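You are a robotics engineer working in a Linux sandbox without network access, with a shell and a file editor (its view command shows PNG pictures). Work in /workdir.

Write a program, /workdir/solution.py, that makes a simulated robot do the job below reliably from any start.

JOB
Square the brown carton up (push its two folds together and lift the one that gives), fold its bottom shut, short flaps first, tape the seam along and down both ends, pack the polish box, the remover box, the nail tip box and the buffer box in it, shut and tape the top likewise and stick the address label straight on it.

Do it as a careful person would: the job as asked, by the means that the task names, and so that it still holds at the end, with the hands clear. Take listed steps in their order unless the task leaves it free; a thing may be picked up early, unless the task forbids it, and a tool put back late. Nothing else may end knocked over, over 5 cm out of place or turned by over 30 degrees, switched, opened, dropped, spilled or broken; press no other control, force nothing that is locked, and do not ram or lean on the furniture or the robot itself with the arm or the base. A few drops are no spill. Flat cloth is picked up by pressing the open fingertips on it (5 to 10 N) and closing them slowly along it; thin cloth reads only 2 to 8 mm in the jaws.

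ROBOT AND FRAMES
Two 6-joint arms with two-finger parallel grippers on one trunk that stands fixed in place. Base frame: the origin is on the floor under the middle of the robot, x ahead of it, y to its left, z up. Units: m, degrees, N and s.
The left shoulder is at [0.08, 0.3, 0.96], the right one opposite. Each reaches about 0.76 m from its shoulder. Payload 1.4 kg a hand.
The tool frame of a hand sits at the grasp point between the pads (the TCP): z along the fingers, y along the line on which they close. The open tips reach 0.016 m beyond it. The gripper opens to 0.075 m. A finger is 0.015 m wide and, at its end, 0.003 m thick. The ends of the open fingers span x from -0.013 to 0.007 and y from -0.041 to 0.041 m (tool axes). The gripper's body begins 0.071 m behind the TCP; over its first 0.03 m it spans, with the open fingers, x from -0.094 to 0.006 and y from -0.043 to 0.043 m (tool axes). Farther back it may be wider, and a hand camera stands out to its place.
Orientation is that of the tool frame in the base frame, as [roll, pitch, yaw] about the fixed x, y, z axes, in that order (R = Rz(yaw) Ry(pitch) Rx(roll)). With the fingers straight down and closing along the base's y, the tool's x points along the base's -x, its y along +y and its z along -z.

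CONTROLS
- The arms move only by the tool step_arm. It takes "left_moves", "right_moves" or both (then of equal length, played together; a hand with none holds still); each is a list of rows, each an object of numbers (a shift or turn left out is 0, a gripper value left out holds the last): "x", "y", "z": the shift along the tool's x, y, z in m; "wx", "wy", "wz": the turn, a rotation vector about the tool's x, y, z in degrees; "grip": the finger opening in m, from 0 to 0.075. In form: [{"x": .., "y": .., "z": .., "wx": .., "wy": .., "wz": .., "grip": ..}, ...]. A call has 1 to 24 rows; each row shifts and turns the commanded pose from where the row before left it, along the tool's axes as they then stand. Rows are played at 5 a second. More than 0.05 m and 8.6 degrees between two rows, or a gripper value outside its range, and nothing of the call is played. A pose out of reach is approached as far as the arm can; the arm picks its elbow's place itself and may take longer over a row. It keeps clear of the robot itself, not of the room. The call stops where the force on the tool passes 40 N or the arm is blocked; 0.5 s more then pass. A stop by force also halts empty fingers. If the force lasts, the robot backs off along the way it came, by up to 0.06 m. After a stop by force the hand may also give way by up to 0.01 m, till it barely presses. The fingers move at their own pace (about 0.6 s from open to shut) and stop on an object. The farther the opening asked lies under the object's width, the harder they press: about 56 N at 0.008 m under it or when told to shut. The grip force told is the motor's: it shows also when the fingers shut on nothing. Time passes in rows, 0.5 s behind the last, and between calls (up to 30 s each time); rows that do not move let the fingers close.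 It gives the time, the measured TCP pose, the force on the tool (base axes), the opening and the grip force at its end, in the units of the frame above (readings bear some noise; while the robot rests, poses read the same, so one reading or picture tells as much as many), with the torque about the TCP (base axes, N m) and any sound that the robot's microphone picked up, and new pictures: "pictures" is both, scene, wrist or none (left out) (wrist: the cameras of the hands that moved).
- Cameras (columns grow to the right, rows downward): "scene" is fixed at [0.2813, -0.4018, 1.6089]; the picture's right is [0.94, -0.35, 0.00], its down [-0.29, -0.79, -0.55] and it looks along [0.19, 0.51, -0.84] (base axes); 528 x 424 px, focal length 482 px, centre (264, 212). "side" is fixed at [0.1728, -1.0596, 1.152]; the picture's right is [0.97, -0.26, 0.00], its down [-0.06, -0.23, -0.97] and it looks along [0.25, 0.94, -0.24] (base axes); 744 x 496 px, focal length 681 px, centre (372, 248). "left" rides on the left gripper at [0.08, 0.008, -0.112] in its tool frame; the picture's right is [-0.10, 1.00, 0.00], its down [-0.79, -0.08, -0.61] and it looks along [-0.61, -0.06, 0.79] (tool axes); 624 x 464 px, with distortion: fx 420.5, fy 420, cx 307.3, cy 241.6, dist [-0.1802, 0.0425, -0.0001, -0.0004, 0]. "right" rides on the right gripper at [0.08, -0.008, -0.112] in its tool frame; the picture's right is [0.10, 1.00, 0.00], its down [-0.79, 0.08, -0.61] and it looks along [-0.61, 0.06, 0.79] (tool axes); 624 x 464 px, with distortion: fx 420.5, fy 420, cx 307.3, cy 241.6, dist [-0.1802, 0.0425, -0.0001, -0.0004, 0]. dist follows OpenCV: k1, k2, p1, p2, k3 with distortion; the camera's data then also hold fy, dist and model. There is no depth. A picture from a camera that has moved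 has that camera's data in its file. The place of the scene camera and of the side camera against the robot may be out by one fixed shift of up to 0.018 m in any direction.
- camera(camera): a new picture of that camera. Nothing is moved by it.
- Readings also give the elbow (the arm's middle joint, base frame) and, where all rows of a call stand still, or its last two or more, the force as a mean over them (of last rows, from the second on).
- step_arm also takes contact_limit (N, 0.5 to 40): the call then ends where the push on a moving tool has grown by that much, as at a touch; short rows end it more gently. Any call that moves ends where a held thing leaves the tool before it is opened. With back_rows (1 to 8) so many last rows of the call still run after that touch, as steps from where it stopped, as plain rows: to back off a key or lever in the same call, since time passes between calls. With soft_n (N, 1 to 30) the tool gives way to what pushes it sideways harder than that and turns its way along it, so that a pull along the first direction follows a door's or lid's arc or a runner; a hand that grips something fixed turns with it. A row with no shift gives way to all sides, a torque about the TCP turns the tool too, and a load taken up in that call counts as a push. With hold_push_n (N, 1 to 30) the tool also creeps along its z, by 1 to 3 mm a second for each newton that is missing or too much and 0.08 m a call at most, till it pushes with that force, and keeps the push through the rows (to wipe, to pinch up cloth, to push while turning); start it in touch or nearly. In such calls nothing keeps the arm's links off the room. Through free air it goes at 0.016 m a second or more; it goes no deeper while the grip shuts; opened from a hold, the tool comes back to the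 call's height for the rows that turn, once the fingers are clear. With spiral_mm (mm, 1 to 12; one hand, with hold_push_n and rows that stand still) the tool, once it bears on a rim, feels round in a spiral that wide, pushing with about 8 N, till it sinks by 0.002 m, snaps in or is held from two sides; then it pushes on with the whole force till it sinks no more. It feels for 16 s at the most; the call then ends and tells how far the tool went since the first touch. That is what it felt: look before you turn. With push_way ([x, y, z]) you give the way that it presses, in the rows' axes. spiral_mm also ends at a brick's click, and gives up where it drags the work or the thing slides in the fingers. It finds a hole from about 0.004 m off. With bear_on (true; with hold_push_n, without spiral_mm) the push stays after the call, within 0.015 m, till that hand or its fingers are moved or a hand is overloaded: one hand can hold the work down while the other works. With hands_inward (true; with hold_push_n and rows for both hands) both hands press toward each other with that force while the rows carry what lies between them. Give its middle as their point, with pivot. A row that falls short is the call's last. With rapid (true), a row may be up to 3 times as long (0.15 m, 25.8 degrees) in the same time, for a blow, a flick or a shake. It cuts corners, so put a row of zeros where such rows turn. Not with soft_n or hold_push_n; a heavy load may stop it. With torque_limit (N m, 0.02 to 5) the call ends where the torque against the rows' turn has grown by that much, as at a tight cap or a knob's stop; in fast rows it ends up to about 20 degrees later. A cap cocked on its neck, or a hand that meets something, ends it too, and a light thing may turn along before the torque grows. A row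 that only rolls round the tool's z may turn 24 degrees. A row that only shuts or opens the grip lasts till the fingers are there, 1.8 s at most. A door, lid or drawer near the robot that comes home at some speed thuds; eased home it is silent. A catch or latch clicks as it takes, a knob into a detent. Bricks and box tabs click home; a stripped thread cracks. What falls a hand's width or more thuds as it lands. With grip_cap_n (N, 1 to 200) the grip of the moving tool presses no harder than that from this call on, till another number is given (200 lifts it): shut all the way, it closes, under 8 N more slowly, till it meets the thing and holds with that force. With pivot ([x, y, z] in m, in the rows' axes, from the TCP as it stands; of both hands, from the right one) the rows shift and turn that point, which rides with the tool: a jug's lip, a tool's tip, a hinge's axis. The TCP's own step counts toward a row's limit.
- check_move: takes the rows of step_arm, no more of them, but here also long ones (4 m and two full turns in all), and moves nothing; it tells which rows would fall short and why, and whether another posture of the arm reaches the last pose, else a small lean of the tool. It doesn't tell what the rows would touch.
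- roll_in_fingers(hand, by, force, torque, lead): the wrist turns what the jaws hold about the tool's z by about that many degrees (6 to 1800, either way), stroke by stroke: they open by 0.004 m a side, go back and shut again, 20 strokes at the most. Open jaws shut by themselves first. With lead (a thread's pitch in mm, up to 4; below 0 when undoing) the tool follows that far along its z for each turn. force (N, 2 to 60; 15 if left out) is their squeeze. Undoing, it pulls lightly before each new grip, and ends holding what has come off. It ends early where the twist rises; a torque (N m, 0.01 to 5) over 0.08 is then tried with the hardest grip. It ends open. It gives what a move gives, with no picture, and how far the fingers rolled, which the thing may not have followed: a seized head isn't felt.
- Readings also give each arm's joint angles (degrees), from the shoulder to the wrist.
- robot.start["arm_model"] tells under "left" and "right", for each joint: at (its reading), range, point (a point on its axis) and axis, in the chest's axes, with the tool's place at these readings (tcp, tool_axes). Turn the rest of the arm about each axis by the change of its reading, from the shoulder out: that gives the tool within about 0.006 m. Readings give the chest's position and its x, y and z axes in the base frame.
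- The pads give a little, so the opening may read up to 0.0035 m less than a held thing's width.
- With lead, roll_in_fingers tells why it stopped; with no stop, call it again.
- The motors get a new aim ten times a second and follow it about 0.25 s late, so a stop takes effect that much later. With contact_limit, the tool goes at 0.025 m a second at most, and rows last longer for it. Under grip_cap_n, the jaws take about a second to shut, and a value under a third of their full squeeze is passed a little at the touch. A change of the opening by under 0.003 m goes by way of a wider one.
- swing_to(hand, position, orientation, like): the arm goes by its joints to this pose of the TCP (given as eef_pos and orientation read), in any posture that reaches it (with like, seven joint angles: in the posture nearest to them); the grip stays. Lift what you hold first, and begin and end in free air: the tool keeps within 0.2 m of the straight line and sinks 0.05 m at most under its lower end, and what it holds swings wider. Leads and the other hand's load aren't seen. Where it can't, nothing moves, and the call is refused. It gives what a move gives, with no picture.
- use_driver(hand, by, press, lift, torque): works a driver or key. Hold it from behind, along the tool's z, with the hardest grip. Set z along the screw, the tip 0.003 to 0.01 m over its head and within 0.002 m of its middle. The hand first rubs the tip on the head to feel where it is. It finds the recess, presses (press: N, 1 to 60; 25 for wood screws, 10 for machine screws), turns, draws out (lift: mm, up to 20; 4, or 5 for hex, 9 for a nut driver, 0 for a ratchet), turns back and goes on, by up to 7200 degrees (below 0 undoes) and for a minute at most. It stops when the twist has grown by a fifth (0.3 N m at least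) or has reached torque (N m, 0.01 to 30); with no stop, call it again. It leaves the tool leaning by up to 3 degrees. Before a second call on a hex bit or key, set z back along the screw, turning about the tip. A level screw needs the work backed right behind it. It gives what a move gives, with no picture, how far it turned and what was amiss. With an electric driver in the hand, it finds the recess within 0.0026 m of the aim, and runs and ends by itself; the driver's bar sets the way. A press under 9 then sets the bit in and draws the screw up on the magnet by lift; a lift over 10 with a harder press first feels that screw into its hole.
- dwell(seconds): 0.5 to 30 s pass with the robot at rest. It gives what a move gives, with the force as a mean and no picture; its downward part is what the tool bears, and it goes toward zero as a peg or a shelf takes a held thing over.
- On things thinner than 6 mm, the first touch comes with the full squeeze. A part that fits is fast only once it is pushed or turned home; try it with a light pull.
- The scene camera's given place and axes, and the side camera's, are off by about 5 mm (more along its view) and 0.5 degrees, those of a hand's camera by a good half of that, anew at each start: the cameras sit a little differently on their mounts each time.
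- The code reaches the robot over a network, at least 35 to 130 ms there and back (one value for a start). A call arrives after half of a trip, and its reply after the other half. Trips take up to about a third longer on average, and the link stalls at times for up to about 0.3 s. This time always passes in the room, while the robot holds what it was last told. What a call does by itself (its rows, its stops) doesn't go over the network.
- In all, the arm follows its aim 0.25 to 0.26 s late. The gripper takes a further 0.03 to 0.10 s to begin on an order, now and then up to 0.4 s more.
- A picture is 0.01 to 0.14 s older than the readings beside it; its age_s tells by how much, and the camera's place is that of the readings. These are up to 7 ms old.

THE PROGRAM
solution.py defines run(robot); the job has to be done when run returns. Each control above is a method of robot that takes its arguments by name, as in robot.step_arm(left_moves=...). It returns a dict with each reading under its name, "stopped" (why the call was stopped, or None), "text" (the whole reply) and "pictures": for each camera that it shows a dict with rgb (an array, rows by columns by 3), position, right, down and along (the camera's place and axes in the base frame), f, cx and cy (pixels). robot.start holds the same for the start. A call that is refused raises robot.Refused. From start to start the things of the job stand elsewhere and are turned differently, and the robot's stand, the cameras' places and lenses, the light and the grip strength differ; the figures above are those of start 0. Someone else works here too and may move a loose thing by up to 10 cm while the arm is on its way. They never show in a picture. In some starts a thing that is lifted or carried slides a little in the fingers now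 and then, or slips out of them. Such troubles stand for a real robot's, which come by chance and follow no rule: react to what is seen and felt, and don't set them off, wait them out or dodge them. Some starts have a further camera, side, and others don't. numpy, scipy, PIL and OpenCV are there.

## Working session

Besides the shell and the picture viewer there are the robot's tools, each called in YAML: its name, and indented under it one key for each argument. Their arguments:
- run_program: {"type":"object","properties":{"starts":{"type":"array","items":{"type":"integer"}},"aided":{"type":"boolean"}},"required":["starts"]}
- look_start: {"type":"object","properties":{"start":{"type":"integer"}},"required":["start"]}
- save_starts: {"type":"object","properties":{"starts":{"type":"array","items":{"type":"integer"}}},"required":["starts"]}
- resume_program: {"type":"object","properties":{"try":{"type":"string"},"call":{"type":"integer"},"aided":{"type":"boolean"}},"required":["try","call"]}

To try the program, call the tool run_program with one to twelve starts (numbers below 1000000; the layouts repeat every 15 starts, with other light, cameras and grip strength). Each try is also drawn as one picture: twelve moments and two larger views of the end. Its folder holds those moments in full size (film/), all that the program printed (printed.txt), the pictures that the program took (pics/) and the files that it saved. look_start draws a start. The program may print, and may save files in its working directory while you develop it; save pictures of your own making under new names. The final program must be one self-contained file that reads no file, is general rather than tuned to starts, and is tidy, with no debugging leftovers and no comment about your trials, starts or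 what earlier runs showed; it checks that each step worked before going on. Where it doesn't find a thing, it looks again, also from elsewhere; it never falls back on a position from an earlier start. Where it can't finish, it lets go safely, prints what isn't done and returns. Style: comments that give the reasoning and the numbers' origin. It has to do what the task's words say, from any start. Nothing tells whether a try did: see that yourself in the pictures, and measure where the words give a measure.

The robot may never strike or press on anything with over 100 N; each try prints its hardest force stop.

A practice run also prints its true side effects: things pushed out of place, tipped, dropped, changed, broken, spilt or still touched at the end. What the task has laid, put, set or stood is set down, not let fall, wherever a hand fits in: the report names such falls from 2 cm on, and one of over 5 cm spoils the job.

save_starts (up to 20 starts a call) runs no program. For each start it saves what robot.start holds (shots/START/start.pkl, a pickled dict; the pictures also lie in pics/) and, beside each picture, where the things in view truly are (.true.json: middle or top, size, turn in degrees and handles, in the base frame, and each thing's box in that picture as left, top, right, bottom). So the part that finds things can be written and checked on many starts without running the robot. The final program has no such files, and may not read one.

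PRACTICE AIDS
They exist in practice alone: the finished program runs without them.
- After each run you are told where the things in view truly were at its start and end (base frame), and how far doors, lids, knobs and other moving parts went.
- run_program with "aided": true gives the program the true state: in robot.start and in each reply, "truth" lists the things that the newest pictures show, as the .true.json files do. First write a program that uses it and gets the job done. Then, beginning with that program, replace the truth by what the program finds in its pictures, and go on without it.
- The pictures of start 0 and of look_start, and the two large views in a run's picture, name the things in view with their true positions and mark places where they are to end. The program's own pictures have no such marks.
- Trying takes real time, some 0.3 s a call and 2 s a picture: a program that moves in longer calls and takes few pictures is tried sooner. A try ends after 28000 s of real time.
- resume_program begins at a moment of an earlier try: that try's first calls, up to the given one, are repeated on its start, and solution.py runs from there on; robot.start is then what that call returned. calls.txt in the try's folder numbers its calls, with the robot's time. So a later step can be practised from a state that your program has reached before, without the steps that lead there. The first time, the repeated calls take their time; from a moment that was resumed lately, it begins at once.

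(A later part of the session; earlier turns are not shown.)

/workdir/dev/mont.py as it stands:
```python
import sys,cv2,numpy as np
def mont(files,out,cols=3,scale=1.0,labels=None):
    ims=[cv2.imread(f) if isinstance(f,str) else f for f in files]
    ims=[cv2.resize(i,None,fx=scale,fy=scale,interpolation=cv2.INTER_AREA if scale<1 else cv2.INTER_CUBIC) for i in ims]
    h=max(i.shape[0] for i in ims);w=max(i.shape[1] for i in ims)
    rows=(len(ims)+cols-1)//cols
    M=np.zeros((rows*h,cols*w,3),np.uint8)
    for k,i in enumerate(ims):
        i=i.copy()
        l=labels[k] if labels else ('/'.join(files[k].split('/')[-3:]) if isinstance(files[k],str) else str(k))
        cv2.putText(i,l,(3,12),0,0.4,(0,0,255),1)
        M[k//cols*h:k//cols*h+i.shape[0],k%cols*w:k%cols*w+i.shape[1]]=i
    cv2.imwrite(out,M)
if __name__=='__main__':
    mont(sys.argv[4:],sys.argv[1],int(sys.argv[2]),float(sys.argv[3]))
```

resume_program:
  try: "019_start0"
  call: 37
  aided: true

```text
start 0: the program ran to its end; ended at 107 s after 22 calls; force stops 0; side effects: none; picture: runs/027_start0/film.png
truly, at the start (base frame, m): brown carton middle [0.474, 0.01, 0.742], turned -90.0 degrees; polish box middle [0.404, 0.431, 0.763], turned -95.0 degrees; brown carton inside top [0.432, 0.01, 0.818], turned -90.0 degrees; remover box middle [0.486, 0.424, 0.765], turned -95.0 degrees; nail tip box middle [0.394, 0.309, 0.757], turned -95.0 degrees; buffer box middle [0.476, 0.302, 0.759], turned -95.0 degrees; address label middle [0.59, 0.341, 0.821], turned -95.0 degrees; brown carton front bottom flap middle [0.388, 0.01, 0.742], turned to 0.0 degrees (shut 90.0, open 0.0); brown carton left bottom flap middle [0.392, 0.04, 0.748], turned to 0.0 degrees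 (shut 90.0, open 0.0); brown carton back bottom flap middle [0.388, -0.14, 0.751], turned to 0.0 degrees (shut 90.0, open 0.0); brown carton right bottom flap middle [0.392, -0.17, 0.744], turned to -0.0 degrees (shut 90.0, open 0.0); brown carton left wall middle [0.474, 0.04, 0.748], turned to 2.0 degrees (shut 90.0, open 0.0); brown carton back wall middle [0.475, -0.14, 0.751], turned to 178.0 degrees (shut 90.0, open 0.0); brown carton right wall middle [0.475, -0.17, 0.744], turned to 2.0 degrees (shut 90.0, open 0.0); green work board middle [0.524, 0.366, 0.743], turned -95.0 degrees; brown carton left top flap middle [0.557, 0.04, 0.748], turned to 0.0 degrees (shut 90.0, open 0.0)
truly, at the end (base frame, m): brown carton middle [0.376, -0.073, 0.864], turned -93.0 degrees; polish box middle [0.404, 0.431, 0.763], turned -95.0 degrees; nail tip box middle [0.394, 0.309, 0.757], turned -95.0 degrees; buffer box middle [0.476, 0.302, 0.759], turned -95.0 degrees; address label middle [0.59, 0.341, 0.821], turned -95.0 degrees; brown carton right bottom flap middle [0.449, -0.149, 0.926], turned to 62.0 degrees (shut 90.0, open 0.0); brown carton left bottom flap middle [0.457, -0.004, 0.923], turned to 67.0 degrees (shut 90.0, open 0.0); brown carton front bottom flap middle [0.376, -0.073, 0.95], turned to 0.3 degrees (shut 90.0, open 0.0); brown carton back bottom flap middle [0.53, -0.079, 0.95], turned to 0.0 degrees (shut 90.0, open 0.0); brown carton left wall middle [0.458, 0.031, 0.864], turned to 90.6 degrees (shut 90.0, open 0.0); brown carton right wall middle [0.448, -0.183, 0.864], turned to 90.6 degrees (shut 90.0, open 0.0); brown carton back wall middle [0.53, -0.079, 0.864], turned to 89.4 degrees (shut 90.0, open 0.0); brown carton left top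 flap middle [0.458, 0.031, 0.782], turned to 0.0 degrees (shut 90.0, open 0.0); brown carton right top flap middle [0.447, -0.183, 0.782], turned to -0.0 degrees (shut 90.0, open 0.0); brown carton front top flap middle [0.377, -0.073, 0.778], turned to 2.0 degrees (shut 90.0, open 0.0); brown carton back top flap middle [0.529, -0.079, 0.778], turned to 0.5 degrees (shut 90.0, open 0.0)
truly, parts that move: brown carton front bottom flap turns from 90 (shut) to 0 (open) degrees: 0 at the start, 0 to 0.3 on the way, 0.3 at the end; brown carton left bottom flap turns from 90 (shut) to 0 (open) degrees: 0 at the start, 0 to 126.2 on the way, 67 at the end; brown carton back bottom flap turns from 90 (shut) to 0 (open) degrees: 0 at the start, 0 to 0 on the way, 0 at the end; brown carton right bottom flap turns from 90 (shut) to 0 (open) degrees: -0 at the start, -0 to 116.2 on the way, 62 at the end; brown carton left wall turns from 90 (shut) to 0 (open) degrees: 2 at the start, 2 to 96 on the way, 90.6 at the end; brown carton back wall turns from 90 (shut) to 0 (open) degrees: 178 at the start, 84 to 178 on the way, 89.4 at the end; brown carton right wall turns from 90 (shut) to 0 (open) degrees: 2 at the start, 2 to 96 on the way, 90.6 at the end; brown carton left top flap turns from 90 (shut) to 0 (open) degrees: 0 at the start, 0 to 0 on the way, 0 at the end
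squeezed [ 0.4759 -0.1323  0.819 ] pitch 0 [89.4] [-0.14, 9.5, -0.04] [-0.0333  0.1037 -0.0104 -0.0343 -0.1061  0.0006]
up [ 0.4583 -0.0619  0.8964] pitch 57 [90.8] [1.39, 8.2, -0.81] [-0.0233  0.1047 -0.01   -0.0379 -0.1067 -0.0006]
right [ 0.4495 -0.0615  0.8913] pitch 77 [90.9] [-0.5, 9.35, -0.98] [-0.0227  0.1045 -0.008  -0.0393 -0.1065  0.0005]
left [ 0.4363 -0.061   0.8875] pitch 106 [92.9] [-2.27, 8.95, -0.49] [-0.0244  0.1045 -0.0094 -0.0419 -0.1063 -0.002 ]
down [ 0.443  -0.0619  0.8678] pitch 90 [96.0] [0.14, 9.73, 1.43] [-0.0263  0.1039 -0.0094 -0.0352 -0.1065  0.0034]
free [ 0.442  -0.0635  0.864 ] pitch 90 [94.2] [-1.71, -0.1, 0.34] [-0.0248  0.1363 -0.0063 -0.037  -0.1378  0.0027]
     bbf=0 fbf=0 lbf=0 rbf=-0 ltf=0 rtf=-0 bw=86 lw=94 rw=94 | carton [0.365, -0.065, 0.864] -93.0 90 
    pinched bbf=0 fbf=0 lbf=0 rbf=2 ltf=0 rtf=-0 bw=87 lw=93 rw=93 | carton [0.365, -0.066, 0.864] -93.0 90 
0.0028 0.0027
    square bbf=0 fbf=0 lbf=0 rbf=2 ltf=0 rtf=-0 bw=91 lw=89 rw=89 | carton [0.372, -0.062, 0.864] -90.0 90 
    opened bbf=0 fbf=0 lbf=4 rbf=4 ltf=0 rtf=-0 bw=92 lw=88 rw=88 | carton [0.373, -0.06, 0.864] -90.0 90 
    at 30 [-1.35, -4.26, 2.81] bbf=0 fbf=0 lbf=11 rbf=12 ltf=0 rtf=-0 bw=92 lw=88 rw=88 | carton [0.374, -0.06, 0.864] -90.0 90 
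    at 60 [-0.36, -4.94, 4.14] bbf=0 fbf=0 lbf=40 rbf=49 ltf=0 rtf=-0 bw=92 lw=88 rw=88 | carton [0.377, -0.06, 0.864] -90.0 90 
    at 90 [0.84, -3.42, 4.33] bbf=0 fbf=0 lbf=48 rbf=78 ltf=0 rtf=-0 bw=90 lw=90 rw=90 | carton [0.388, -0.066, 0.864] -92.0 90 
    at 120 [-0.07, 0.2, 2.84] bbf=0 fbf=0 lbf=101 rbf=102 ltf=0 rtf=-0 bw=88 lw=92 rw=92 | carton [0.381, -0.074, 0.864] -94.0 90 
    at 145 [0.02, 2.12, 2.25] bbf=0 fbf=0 lbf=126 rbf=116 ltf=0 rtf=-0 bw=88 lw=92 rw=92 | carton [0.379, -0.074, 0.864] -94.0 90 
    rel bbf=0 fbf=0 lbf=67 rbf=62 ltf=0 rtf=-0 bw=89 lw=91 rw=91 | carton [0.376, -0.073, 0.864] -93.0 90
```

```bash
cd /workdir; ls; ls runs | tail -5; cat runs/027_start0/calls.txt | tail -30
```

```text
dev
pics
runs
shots
solution.py
start0
v
023_start0
024_start0
025_start0
026_start0
027_start0
30 47.6 s step_arm
31 49.5 s step_arm
32 49.6 s camera
33 50.8 s step_arm
34 53.3 s step_arm
35 56.7 s step_arm
36 56.7 s camera
37 61.9 s step_arm
38 66.0 s step_arm
39 68.8 s step_arm
40 73.0 s step_arm
41 76.6 s step_arm
42 80.2 s step_arm
43 82.1 s step_arm
44 84.5 s step_arm
45 85.6 s step_arm
46 88.4 s step_arm
47 89.5 s step_arm
48 90.9 s step_arm
49 90.9 s camera
50 92.5 s step_arm
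51 94.5 s step_arm
52 96.4 s step_arm
53 98.4 s step_arm
54 100.4 s step_arm
55 102.3 s step_arm
56 102.4 s camera
57 106.8 s step_arm
58 106.8 s camera
59 106.8 s camera
```

```bash
cd /workdir; for f in dev/base.py dev/cam.py dev/bot1.py dev/col.py dev/tr.py dev/e6.py; do echo "### $f"; cat $f; done
```

```text
### dev/base.py
import math
import numpy as np
import cv2
from scipy.spatial.transform import Rotation as Rot

TABLE = 0.74
UP = np.array([0.0, 0.0, 1.0])
HANDS = ("left", "right")

def vec(*a):
    return np.array(a, float)

def unit(v):
    v = np.asarray(v, float)
    return v / np.linalg.norm(v)

def turn(axis, deg):
    return Rot.from_rotvec(unit(axis) * math.radians(deg)).as_matrix()

def pose(p, R=np.eye(3)):
    T = np.eye(4)
    T[:3, :3] = R
    T[:3, 3] = p
    return T

def inv(T):
    return pose(-T[:3, :3].T @ T[:3, 3], T[:3, :3].T)

def apply(T, p):
    return np.asarray(p, float) @ T[:3, :3].T + T[:3, 3]

def frame_zy(z, y):
    z = unit(z); y = unit(np.asarray(y, float) - z * np.dot(y, z))
    return np.column_stack([np.cross(y, z), y, z])

def frame_zx(z, x):
    z = unit(z); x = unit(np.asarray(x, float) - z * np.dot(x, z))
    return np.column_stack([x, np.cross(z, x), z])

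def angle_between(A, B):
    return math.degrees(np.linalg.norm(Rot.from_matrix(A[:3, :3].T @ B[:3, :3]).as_rotvec()))

def blend(A, B, s):
    w = Rot.from_matrix(A[:3, :3].T @ B[:3, :3]).as_rotvec()
    return pose(A[:3, 3] + s * (B[:3, 3] - A[:3, 3]), A[:3, :3] @ Rot.from_rotvec(w * s).as_matrix())

def wrap(a):
    return (a + 180.0) % 360.0 - 180.0

UPPER, FORE, FORE_BEND, WRIST_LINK = 0.264, 0.2523, 13.75, 0.074
WRIST_IN_TOOL = vec(-0.044, 0.0, -0.1662)
LIMITS = np.array([[-148, 173], [-88, 118], [2, 175], [-88, 88], [2, 178], [-118, 118]], float)

def joints_for(hand, T):
    """Joint angles (deg) or None where the wrist is out of reach."""
    s = 1.0 if hand == "left" else -1.0
    w = apply(T, WRIST_IN_TOOL) - vec(0.06, 0.3 * s, 0.96)
    a = math.atan2(w[1], w[0])
    e, n = vec(math.cos(a), math.sin(a), 0), vec(-math.sin(a), math.cos(a), 0)
    x, y, z = T[:3, 0], T[:3, 1], T[:3, 2]
    dip = math.atan2(-z[2], z @ e)
    side = math.asin(max(-1, min(1, z @ n)))
    r = w @ e - 0.02 - WRIST_LINK * math.cos(dip)
    h = w[2] + WRIST_LINK * math.sin(dip)
    d2 = r * r + h * h
    c = (d2 - UPPER ** 2 - FORE ** 2) / (2 * UPPER * FORE)
    if abs(c) > 1:
        return None
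    bend = math.acos(c)
    q2 = math.atan2(r, h) - math.atan2(FORE * math.sin(bend), UPPER + FORE * c)
    q2, q3 = math.degrees(q2), math.degrees(bend) + FORE_BEND
    q4 = wrap(math.degrees(dip) + 90 - q2 - q3)
    x0 = -math.sin(dip) * e - math.cos(dip) * UP
    roll = math.degrees(math.atan2(np.cross(x0, x) @ z, x0 @ x))
    return vec(-s * math.degrees(a), q2, q3, q4, 90 + s * math.degrees(side), -s * roll)

def read_pose(r, hand):
    return pose(r[hand + "_eef_pos"], Rot.from_euler("xyz", r[hand + "_orientation"], degrees=True).as_matrix())
### dev/cam.py

class Shot:
    def __init__(self, pic):
        self.rgb = np.asarray(pic["rgb"]) if "rgb" in pic else None
        R = np.column_stack([pic["right"], pic["down"], pic["along"]]).astype(float)
        self.T = pose(pic["position"], Rot.from_matrix(R).as_matrix())
        self.f = vec(pic["f"], pic.get("fy", pic["f"]))
        self.c = vec(pic["cx"], pic["cy"])
        d = pic.get("dist")
        self.dist = np.zeros(5) if d is None else np.asarray(d, float)

    def project(self, P):
        q = apply(inv(self.T), P)
        x, y = q[..., 0] / q[..., 2], q[..., 1] / q[..., 2]
        k1, k2, p1, p2, k3 = self.dist
        r2 = x * x + y * y
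        g = 1 + r2 * (k1 + r2 * (k2 + r2 * k3))
        u = x * g + 2 * p1 * x * y + p2 * (r2 + 2 * x * x)
        v = y * g + p1 * (r2 + 2 * y * y) + 2 * p2 * x * y
        return np.stack([u, v], -1) * self.f + self.c

    def rays(self, px):
        px = np.asarray(px, float)
        K = np.array([[self.f[0], 0, self.c[0]], [0, self.f[1], self.c[1]], [0, 0, 1]])
        n = cv2.undistortPointsIter(px.reshape(-1, 1, 2), K, self.dist, None, None, (3, 20, 1e-6)).reshape(-1, 2)
        d = np.column_stack([n, np.ones(len(n))]) @ self.T[:3, :3].T
        return (d / np.linalg.norm(d, axis=1, keepdims=True)).reshape(px.shape[:-1] + (3,))

    def on_level(self, px, z):
        d, o = self.rays(px), self.T[:3, 3]
        return o + d * ((z - o[2]) / d[..., 2:3])
### dev/bot1.py

import pickle, json
np.set_printoptions(precision=4, suppress=True, linewidth=200)
TIP = vec(0, 0, 0.016)
def hand_axes(yaw, dip, roll=0.0):
    """Fingers point along heading yaw, dip degrees below level; roll about the fingers."""
    return turn(UP, yaw) @ turn((0, 1, 0), 90 + dip) @ turn(UP, roll)

def tip_pose(p, R, tip=TIP):
    return pose(np.asarray(p, float) - R @ tip, R)

def margin(h, T):
    q = joints_for(h, T)
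    if q is None: return -99
    lo = LIMITS[:, 0].copy(); lo[2] = 20
    return float(min((q - lo).min(), (LIMITS[:, 1] - q).min()))

class Bot:
    def __init__(self, robot):
        self.robot = robot
        self.r = robot.start
        self.cmd = {h: self.T(h) for h in HANDS}
        self.truth = {}
        self.note(self.r)
        self.n = 0
    def note(self, r):
        for t in r.get("truth") or []:
            self.truth[t["name"]] = dict(t, t=self.r["time"])
    def T(self, h):
        return read_pose(self.r, h)
    def path(self, left=None, right=None, step=0.03, deg=7, grip=None, hold=0, quiet=False, **kw):
        ways = {h: ([W] if isinstance(W, np.ndarray) and W.ndim == 2 else list(W)) for h, W in (("left", left), ("right", right)) if W is not None}
        m = max(len(W) for W in ways.values())
        seq = {h: [self.cmd[h]] for h in ways}
        for k in range(m):
            ends = {h: (seq[h][-1], W[min(k, len(W) - 1)]) for h, W in ways.items()}
            n = max(max(1, math.ceil(np.linalg.norm(B[:3, 3] - A[:3, 3]) / step), math.ceil(angle_between(A, B) / deg)) for A, B in ends.values())
            for h, (A, B) in ends.items():
                seq[h] += [blend(A, B, i / n) for i in range(1, n + 1)]
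        for h in seq:
            seq[h] += [seq[h][-1]] * hold
            mm = [margin(h, T) for T in seq[h][1:]]
            if min(mm) < 0: print("  !! reach", h, np.round(mm), joints_for(h, seq[h][1 + int(np.argmin(mm))]))
        total = len(seq[h]) - 1
        for a in range(0, total, 24):
            args = {}
            for h, S in seq.items():
                rows = []
                for i in range(a, min(a + 24, total)):
                    d = inv(S[i]) @ S[i + 1]
                    w = Rot.from_matrix(d[:3, :3]).as_rotvec(degrees=True)
                    rows.append(dict(x=d[0, 3], y=d[1, 3], z=d[2, 3], wx=w[0], wy=w[1], wz=w[2]))
                    self.cmd[h] = S[i + 1]
                g = grip.get(h) if isinstance(grip, dict) else grip
                if g is not None and a == 0:
                    rows[0]["grip"] = g
                args[h + "_moves"] = [{k: round(float(v), 6) for k, v in r.items()} for r in rows]
            self.r = self.robot.step_arm(**args, **kw)
            self.n += 1
            self.note(self.r)
            if self.r["stopped"] or "hold_push_n" in kw or "soft_n" in kw:
                for h in seq: self.cmd[h] = self.T(h)
            if self.r["stopped"]:
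                break
        if not quiet or self.r["stopped"]:
            for h, S in seq.items():
                M, T = self.T(h), S[-1]
                print("#%d" % self.n, h[0].upper(), "t=%.0f" % self.r["time"], "tip", np.round(apply(M, TIP), 3), "err", np.round((M[:3, 3] - T[:3, 3]) * 1000, 0), "%.1fd" % angle_between(M, T), "F", self.r[h + "_ft_force"], "w %.4f" % self.r[h + "_gripper_width"], (self.r["stopped"] or "")[:70], self.r.get("sound") or "")
        return self.r
    def grip(self, h, w, **kw):
        return self.path(**{h: self.cmd[h]}, grip=w, **kw)
    def snap(self, cam, name=None):
        r = self.robot.camera(camera=cam)
        self.n += 1
        self.note(r)
        p = r["pictures"][cam]
        if name:
            pickle.dump(dict(pic=p, truth=r.get("truth"), read={k: v for k, v in self.r.items() if k != "pictures"}), open("s_%s_%s.pkl" % (name, cam), "wb"))
        return r
    def state(self, tag=""):
        now = [t for t in self.truth.values() if t["t"] == self.r["time"]]
        s = " ".join("%s=%.0f" % ("".join(w[0] for w in t["name"].split()[2:]), t["now"]) for t in sorted(now, key=lambda t: t["name"].split()[::-1]) if "now" in t)
        c = self.truth.get("brown carton", {})
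        print("   ", tag, s, "| carton", c.get("centre"), c.get("yaw"), c.get("tilt"), "" if c.get("t") == self.r["time"] else "(old)")

def chain(hand, q):
    """TCP pose, and a point and the axis of each joint."""
    s = 1.0 if hand == "left" else -1.0
    Y = vec(0, 1, 0)
    T = pose((0.06, 0.3 * s, 0.96)); pts = []; axes = []
    for shift, axis, a in (((0, 0, 0), -s * UP, q[0]), ((0.02, 0, 0), Y, q[1]), ((0, 0, UPPER), Y, q[2] - FORE_BEND), ((0, 0, FORE), Y, q[3] + FORE_BEND),
                           ((0, 0, WRIST_LINK), vec(-s, 0, 0), q[4] - 90), ((0, 0, 0), -s * UP, q[5])):
        T = T @ pose(shift, turn(axis, a))
        pts.append(T[:3, 3]); axes.append(T[:3, :3] @ axis)
    return T @ pose(-WRIST_IN_TOOL), np.array(pts), np.array(axes)

STIFF = vec(330, 330, 330, 14.3, 14.3, 11.5)
def pushing(hand, T, force, at=TIP):
    q = joints_for(hand, T)
    _, pts, axes = chain(hand, q)
    tau = np.einsum("ij,ij->i", axes, np.cross(apply(T, at) - pts, force))
    return chain(hand, q + np.degrees(tau / STIFF))[0]

def loads(b, h):
    q = np.delete(b.r[h + "_joint angles"], 2)
    T, pts, axes = chain(h, q)
    F = np.array(b.r.get(h + "_mean force", b.r[h + "_ft_force"]))
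    tau = np.einsum("ij,ij->i", axes, np.cross(T[:3, 3] - pts, F) + b.r[h + "_wrist_torque"])
    print("      ", h, "F", F, "dq", np.round(joints_for(h, b.T(h)) - joints_for(h, b.cmd[h]), 1), "tau", np.round(tau, 2))
### dev/col.py

def body(hand, T, opening=0.0):
    """Balls (x, y, z, radius) that cover the hand, its camera and the arm; the fingertips are left out."""
    w = opening / 2
    balls = [(x, s * y, z, r) for s in (1, -1) for x, y, z, r in (
        (0.002, w + 0.004, -0.03, 0.005), (-0.045, w + 0.004, -0.036, 0.005), (0.0, 0.037, -0.077, 0.006), (-0.044, 0.037, -0.077, 0.006), (-0.088, 0.037, -0.072, 0.006), (-0.088, 0.037, -0.095, 0.006))]
    balls += [(-0.044, 0, -0.105, 0.034), (-0.044, 0, -0.135, 0.032), (-0.044, 0, -0.166, 0.034), (0.025, 0, -0.13, 0.008), (0.06, 0, -0.127, 0.008), (0.093, 0, -0.125, 0.018)]
    balls = np.array(balls)
    balls[:, :3] = apply(T, balls[:, :3])
    _, p, axes = chain(hand, joints_for(hand, T))
    out = np.cross(axes[3], unit(p[4] - p[3]))
    arm = [(*(p[4] - 0.06 * out), 0.04), (*p[3], 0.042)] + [(*(p[2] + s * (p[3] - p[2])), 0.036) for s in (0.2, 0.4, 0.6, 0.8)] + [(*p[2], 0.05)]
    return np.vstack([balls, arm])

def block(x0, x1, y0, y1, z0, z1, T=np.eye(4)):
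    return inv(T @ pose(((x0 + x1) / 2, (y0 + y1) / 2, (z0 + z1) / 2))), vec(x1 - x0, y1 - y0, z1 - z0) / 2

def gap(balls, blocks):
    least = 1.0
    for back, half in blocks:
        d = np.abs(apply(back, balls[:, :3])) - half
        least = min(least, (np.linalg.norm(np.maximum(d, 0), axis=1) + np.minimum(d.max(1), 0) - balls[:, 3]).min())
    return least

STAND = [block(-0.2, 0.167, -0.48, 0.48, 0.81, 0.872), block(-0.1, 0.0, -0.05, 0.05, 0.8, 2)]
### dev/tr.py

X, Y = vec(1, 0, 0), vec(0, 1, 0)
def true_carton(b):
    """Carton frame from the freshest truth: x toward the top, y toward the left wall, z toward the back wall."""
    model = {"left wall": (0, .107, 0), "right wall": (0, -.107, 0), "back wall": (0, 0, .077), "": (0, 0, -.077)}
    piv = {"%s %s flap" % (s, e): (k * x, y, z) for e, k in (("top", 1), ("bottom", -1)) for s, x, y, z in (("left", .0445, .107, 0), ("right", .0445, -.107, 0), ("front", .048, 0, -.077), ("back", .048, 0, .077))}
    A, B = [], []
    for n, t in b.truth.items():
        if n.startswith("brown carton") and t["t"] >= b.r["time"] - 0.3:
            n = n[13:]
            if n in model: A.append(model[n]); B.append(t["centre"])
            if n in piv: A.append(piv[n]); B.append(t["pivot"])
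    A, B = np.array(A), np.array(B)
    R = Rot.align_vectors(B - B.mean(0), A - A.mean(0))[0].as_matrix()
    return pose(B.mean(0) - R @ A.mean(0), R)

def moved(T, *d):
    return pose(T[:3, 3] + vec(*d), T[:3, :3])
### dev/e6.py

def run(robot):
    b = Bot(robot)
    def show(t):
        K = true_carton(b)
        w = [t["now"] for n, t in b.truth.items() if n.endswith("t wall") and t["t"] == b.r["time"]]
        print(t, K[:3, 3], "pitch %.0f" % math.degrees(math.atan2(-K[2, 0], K[0, 0])), w[:1], b.r.get("left_mean force"), apply(inv(K), [apply(b.T(h), TIP) for h in HANDS]).ravel())
    def both(p, d, out=0, f=0, a=0):
        return {h: pushing(h, tip_pose(p + s * Y * (0.1085 + 0.001 + out) - s * 0.006 * (turn(Y, a) @ UP), turn(Y, d - 90) @ turn(X, -s * 40) @ hand_axes(0, 90)), -s * Y * f) for h, s in (("left", 1), ("right", -1))}
    def go(ws, **k): b.path(left=[w["left"] for w in ws], right=[w["right"] for w in ws], quiet=True, **k)
    A, B = 0.155, 0.072
    p = vec(0.476 + 0.123 - A, -0.132, 0.74 + B)
    go([both(p + UP * 0.13, 65, 0.03), both(p, 70, 0.025)], grip=0.0)
    go([both(p, 70), both(p, 70, 0, 11)], step=0.008, hold=3); show("squeezed")
    q = vec(0.44, -0.062, 0.74 + 0.18)
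    go([both(p + UP * 0.03, 70, 0, 11), both(q, 43, 0, 11, 45)], step=0.01, deg=4, hold=3); show("up")
    go([dict(both(q, 43, 0, 11, 70), right=both(q, 88, 0, 11, 70)["right"])], step=0.008, deg=4, hold=3); show("right")
    go([both(q, 88, 0, 11, 90)], step=0.008, deg=4, hold=3); show("left")
    q[2] = 0.74 + 0.154
    go([both(q, 88, 0, 11, 90)], step=0.008, deg=4, hold=3); show("down")
    go([both(q, 88, a=90), both(q, 88, 0.03)], step=0.008, hold=2); show("free"); b.state()
    K = true_carton(b); assert K[2, 0] < -0.9
    go([both(q + UP * 0.08, 70, 0.05)])
    P = {}
    for h in HANDS:
        t = b.truth["brown carton %s bottom flap" % h]
        ax = vec(*t["axis"]); ax *= np.sign(ax[0])
        P[h] = tip_pose(vec(*t["pivot"]) + UP * 0.045, hand_axes(math.degrees(math.atan2(ax[1], ax[0])), 58))
    go([{h: moved(P[h], 0, 0, 0.05) for h in HANDS}, P], grip=0.05, step=0.015)
    go([P], grip=0.0); b.state("pinched"); print(b.r["left_gripper_width"], b.r["right_gripper_width"])
    c = vec(0.45, -0.06, 0.74 + 0.1685)
    def fold(a, w=0.0035, lean=0, r=0.045, back=0):
        t = math.radians(a)
        return {h: tip_pose(c + s * Y * (0.105 - r * math.sin(t) + (0.0035 + back) * math.cos(t)) + UP * (r * math.cos(t) + (0.0035 + back) * math.sin(t)), turn(X, -s * lean) @ hand_axes(0, 58), vec(0, s * w / 2, 0.016)) for h, s in (("left", 1), ("right", -1))}
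    go([fold(0)], step=0.01, hold=2); b.state("square")
    b.snap("side")
    go([fold(10, 0.04, 5)], grip=0.04, step=0.01, hold=2); b.state("opened")
    prev = 10
    for top in (30, 60, 90, 120, 145):
        go([fold(a, 0.04, min(25, a / 2)) for a in np.linspace(prev, top, 4)], step=0.01, hold=3); b.state("at %d %s" % (top, b.r.get("right_mean force")))
        prev = top
    b.snap("side")
    go([fold(a, 0.04, 25) for a in np.linspace(top, 60, 6)] + [fold(60, 0.04, 25, back=0.05)], step=0.012, hold=3); b.state("rel")
    b.snap("side"); b.snap("scene")
```

```bash
cd /workdir; cat dev/last.sh; ls runs/027_start0 runs/027_start0/pics; bash dev/last.sh; cat runs/011_start0/solution.py | sed -n '/^def run/,$p'; cat dev/e2.py dev/e3.py dev/e4.py
```

```text
#!/bin/bash
# montage of the pictures of the newest try: last.sh [pattern] [cols] [scale]
d=$(ls -d /workdir/runs/* | tail -1)
python3 /workdir/dev/mont.py /workdir/v/a.png ${2:-2} ${3:-0.9} $(ls $d/pics/*${1:-}.png | grep -v '/000_')
runs/027_start0:
calls.txt
film
film.png
pics
printed.txt
solution.py

runs/027_start0/pics:
069_side.json
069_side.png
078_side.json
078_side.png
081_side.json
081_side.png
082_scene.json
082_scene.png
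def run(robot):
    b = Bot(robot)
    C = pose((0.474, 0.010, TABLE), turn(UP, 0))   # x: tube axis, y: length
    X = vec(1, 0, 0)
    def L(y, z, lean, f=0, d=0): return pushing("left", C @ tip_pose((0, y, z), turn(X, -lean) @ hand_axes(0, 84)), C[:3, :3] @ vec(0, -f, -d))
    def R(y, z, lean, f=0): return pushing("right", C @ tip_pose((0, y, z), turn(X, lean) @ hand_axes(0, 84 - 100 * max(0, z - 0.02))), C[:3, :3] @ vec(0, f, 0))
    def at(h): return apply(inv(C), apply(b.T(h), TIP))
    b.cmd = dict(left=L(0.106, 0, 28, 26, 2), right=R(-0.258, 0.014, -3, 26))
    def arc(a, s, f, r=0.15): return R(s - 0.108 - r * math.cos(math.radians(a)), r * math.sin(math.radians(a)) - 0.003, -3 - a * 0.1, f)
    print(at("left"), at("right"))
    for a, f in ((6.5, 26), (8, 26), (10, 24), (12, 22), (15, 18), (20, 14), (25, 11), (30, 8), (40, 6), (50, 5), (60, 4), (75, 3.5), (90, 3)):
        b.path(right=arc(a, 0, f), left=L(0.106, 0.0, 28, f, 2), step=0.012, hold=2, quiet=True)
        print(a, f, at("left"), at("right"), b.r["left_mean force"], b.r["right_mean force"], b.truth["brown carton left wall"]["now"], b.truth["brown carton"]["tilt"])
        if b.truth["brown carton left wall"]["now"] < 3: break

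def run(robot):
    b = Bot(robot)
    C = pose((0.474, 0.010, TABLE), turn(UP, 0))   # x: tube axis, y: length
    X = vec(1, 0, 0)
    def L(y, z, lean, f=0, d=0): return pushing("left", C @ tip_pose((0, y, z), turn(X, -lean) @ hand_axes(0, 84)), C[:3, :3] @ vec(0, -f, -d))
    def R(y, z, lean, f=0): return pushing("right", C @ tip_pose((0, y, z), turn(X, lean) @ hand_axes(0, 84 - 100 * max(0, z - 0.02))), C[:3, :3] @ vec(0, f, 0))
    def arc(a, s, f, r=0.15): return R(s - 0.108 - r * math.cos(math.radians(a)), r * math.sin(math.radians(a)) - 0.003, -3 - a * 0.1, f)
    AT = vec(0, 0.006, -0.006)
    def over(a, s, lean, fy, fz, lift=0): return pushing("right", C @ tip_pose((0, s - 0.105 - 0.15 * math.cos(math.radians(a)), 0.15 * math.sin(math.radians(a)) + 0.003 + lift), turn(X, -lean) @ hand_axes(0, 55), AT), vec(0, fy, -fz), AT)
    b.cmd = dict(left=L(0.106, 0, 28, 3, 2), right=arc(90, 0, 3))
    def show(t): print(t, b.r.get("right_mean force"), b.truth["brown carton left wall"]["now"], b.truth["brown carton"]["tilt"], b.truth["brown carton"]["centre"], b.truth["brown carton"]["yaw"], apply(b.T("right"), AT))
    s = -0.13
    b.path(right=arc(90, s, 3), left=L(0.106 + s, 0.002, 35, 3), step=0.012, hold=2, quiet=True); show("shift")
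    b.path(right=over(90, s, 25, 3, 2), step=0.012, hold=2, quiet=True); show("deeper")
    b.path(right=over(95, s, 60, 3, 5), step=0.012, hold=2, quiet=True); show("lean")
    b.snap("side")
    b.path(right=over(95, s, 60, 2.5, 8), step=0.012, hold=2, quiet=True); show("press")
    b.path(left=[L(0.106 + s + 0.04, 0.02, 30), L(0.2, 0.15, 30)], quiet=True); show("left off")
    b.path(right=[over(a, s, 60, 0.5, 5) for a in np.linspace(105, 150, 6)], step=0.012, hold=2, quiet=True); show("at 150")
    b.snap("side")
    b.path(right=[over(a, s, 60, 0, 1) for a in np.linspace(150, 95, 6)] + [over(85, s, 50, 0, 0, 0.05)], step=0.012, hold=2, quiet=True); show("released")
    b.r = robot.dwell(seconds=5); b.note(b.r); show("dwell")

ROLLER = vec(0.235, -0.032, 0)
def gun_pose(p, heading, phi):
    """roller centre at p, travelling along heading, handle leaning phi from upright toward travel"""
    d = turn(UP, heading)[:, 0]
    g = -(math.cos(math.radians(phi)) * UP + math.sin(math.radians(phi)) * d)
    R = frame_zx(np.cross(UP, d), g)
    return tip_pose(p, R, ROLLER)

def run(robot):
    b = Bot(robot)
    G0 = pose((0.39, -0.372, 0.775))
    T0 = pose((0.425, -0.372, 0.772), hand_axes(0, 45))
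    def up(T, z): return pose(T[:3, 3] + UP * z, T[:3, :3])
    b.path(right=up(T0, 0.07), left=tip_pose((0.45, 0.02, 0.77), hand_axes(-60, 75)), grip=dict(right=0.06))
    b.snap("right")
    b.path(left=tip_pose((0.45, 0.02, 0.73), hand_axes(-60, 75)), contact_limit=5, step=0.004)
    b.path(left=pushing("left", b.T("left"), vec(0, 0, -14)))
    b.path(right=T0, step=0.01)
    b.grip("right", 0.0)
    b.snap("right", "grip")
    b.path(right=up(T0, 0.08), step=0.01, hold=3); print(b.r["right_mean force"], b.r["right_wrist_torque"], b.r["right_grasp_force"])
    b.snap("right", "lift"); print(b.truth["red tape gun"])
    H = inv(G0) @ T0
    def G(x, z, phi): return gun_pose((x, -0.15, z), 180, phi) @ H
    b.path(right=[up(T0, 0.15), G(0.57, 0.82, 35)]); 
    b.snap("right", "up"); b.snap("side"); print(b.truth["red tape gun"])
    b.path(right=G(0.57, 0.73, 35), contact_limit=4, step=0.004); print(b.truth["red tape gun"])
    b.snap("left"); b.snap("side")

ROLLER = vec(0.235, -0.032, 0)
def gun_pose(p, heading, phi):
    d = turn(UP, heading)[:, 0]
    g = -(math.cos(math.radians(phi)) * UP + math.sin(math.radians(phi)) * d)
    R = frame_zx(np.cross(UP, d), g)
    return tip_pose(p, R, ROLLER)

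def run(robot):
    b = Bot(robot)
    G0 = pose((0.39, -0.372, 0.775))
    T0 = pose((0.425, -0.372, 0.772), hand_axes(0, 45))
    H = inv(G0) @ T0
    RT = apply(inv(H), ROLLER)
    def G(x, y, z, phi, f=0): return pushing("right", gun_pose((x, y, z), 180, phi) @ H, vec(0, 0, -f), RT)
    def show(t):
        print(t, "roller", apply(b.T("right") @ inv(H), ROLLER), b.r.get("right_mean force"), b.truth["red tape gun"]["foot_top_z"], b.truth["red tape gun"]["centre"], b.truth["red tape gun"]["tilt"], b.truth["brown carton"]["centre"], [k for k in b.truth if "tape" in k], b.r.get("sound"))
    b.path(right=G(0.57, -0.158, 0.766, 35, 12), hold=5, step=0.004, quiet=True); show("press")
    b.path(right=G(0.50, -0.158, 0.766, 35, 12), hold=3, step=0.004, quiet=True); show("pull")
    b.snap("side")
    b.path(right=G(0.50, -0.158, 0.81, 35), left=tip_pose((0.4, 0.2, 0.9), hand_axes(-60, 75)), quiet=True)
    b.path(left=tip_pose((0.42, 0.2, 0.88), hand_axes(-70, 35)), quiet=True)
    b.path(right=G(0.50, 0.035, 0.81, 35), quiet=True); show("over")
    b.path(right=G(0.50, 0.035, 0.766, 35, 5), hold=5, step=0.005, quiet=True); show("press")
    b.path(right=G(0.44, 0.035, 0.766, 35, 5), hold=3, step=0.004, quiet=True); show("pull")
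    b.snap("side"); b.snap("left")
    b.path(right=G(0.42, 0.035, 0.82, 35, 0), hold=3, step=0.004, quiet=True); show("pull")
    b.snap("side"); b.snap("left")
```

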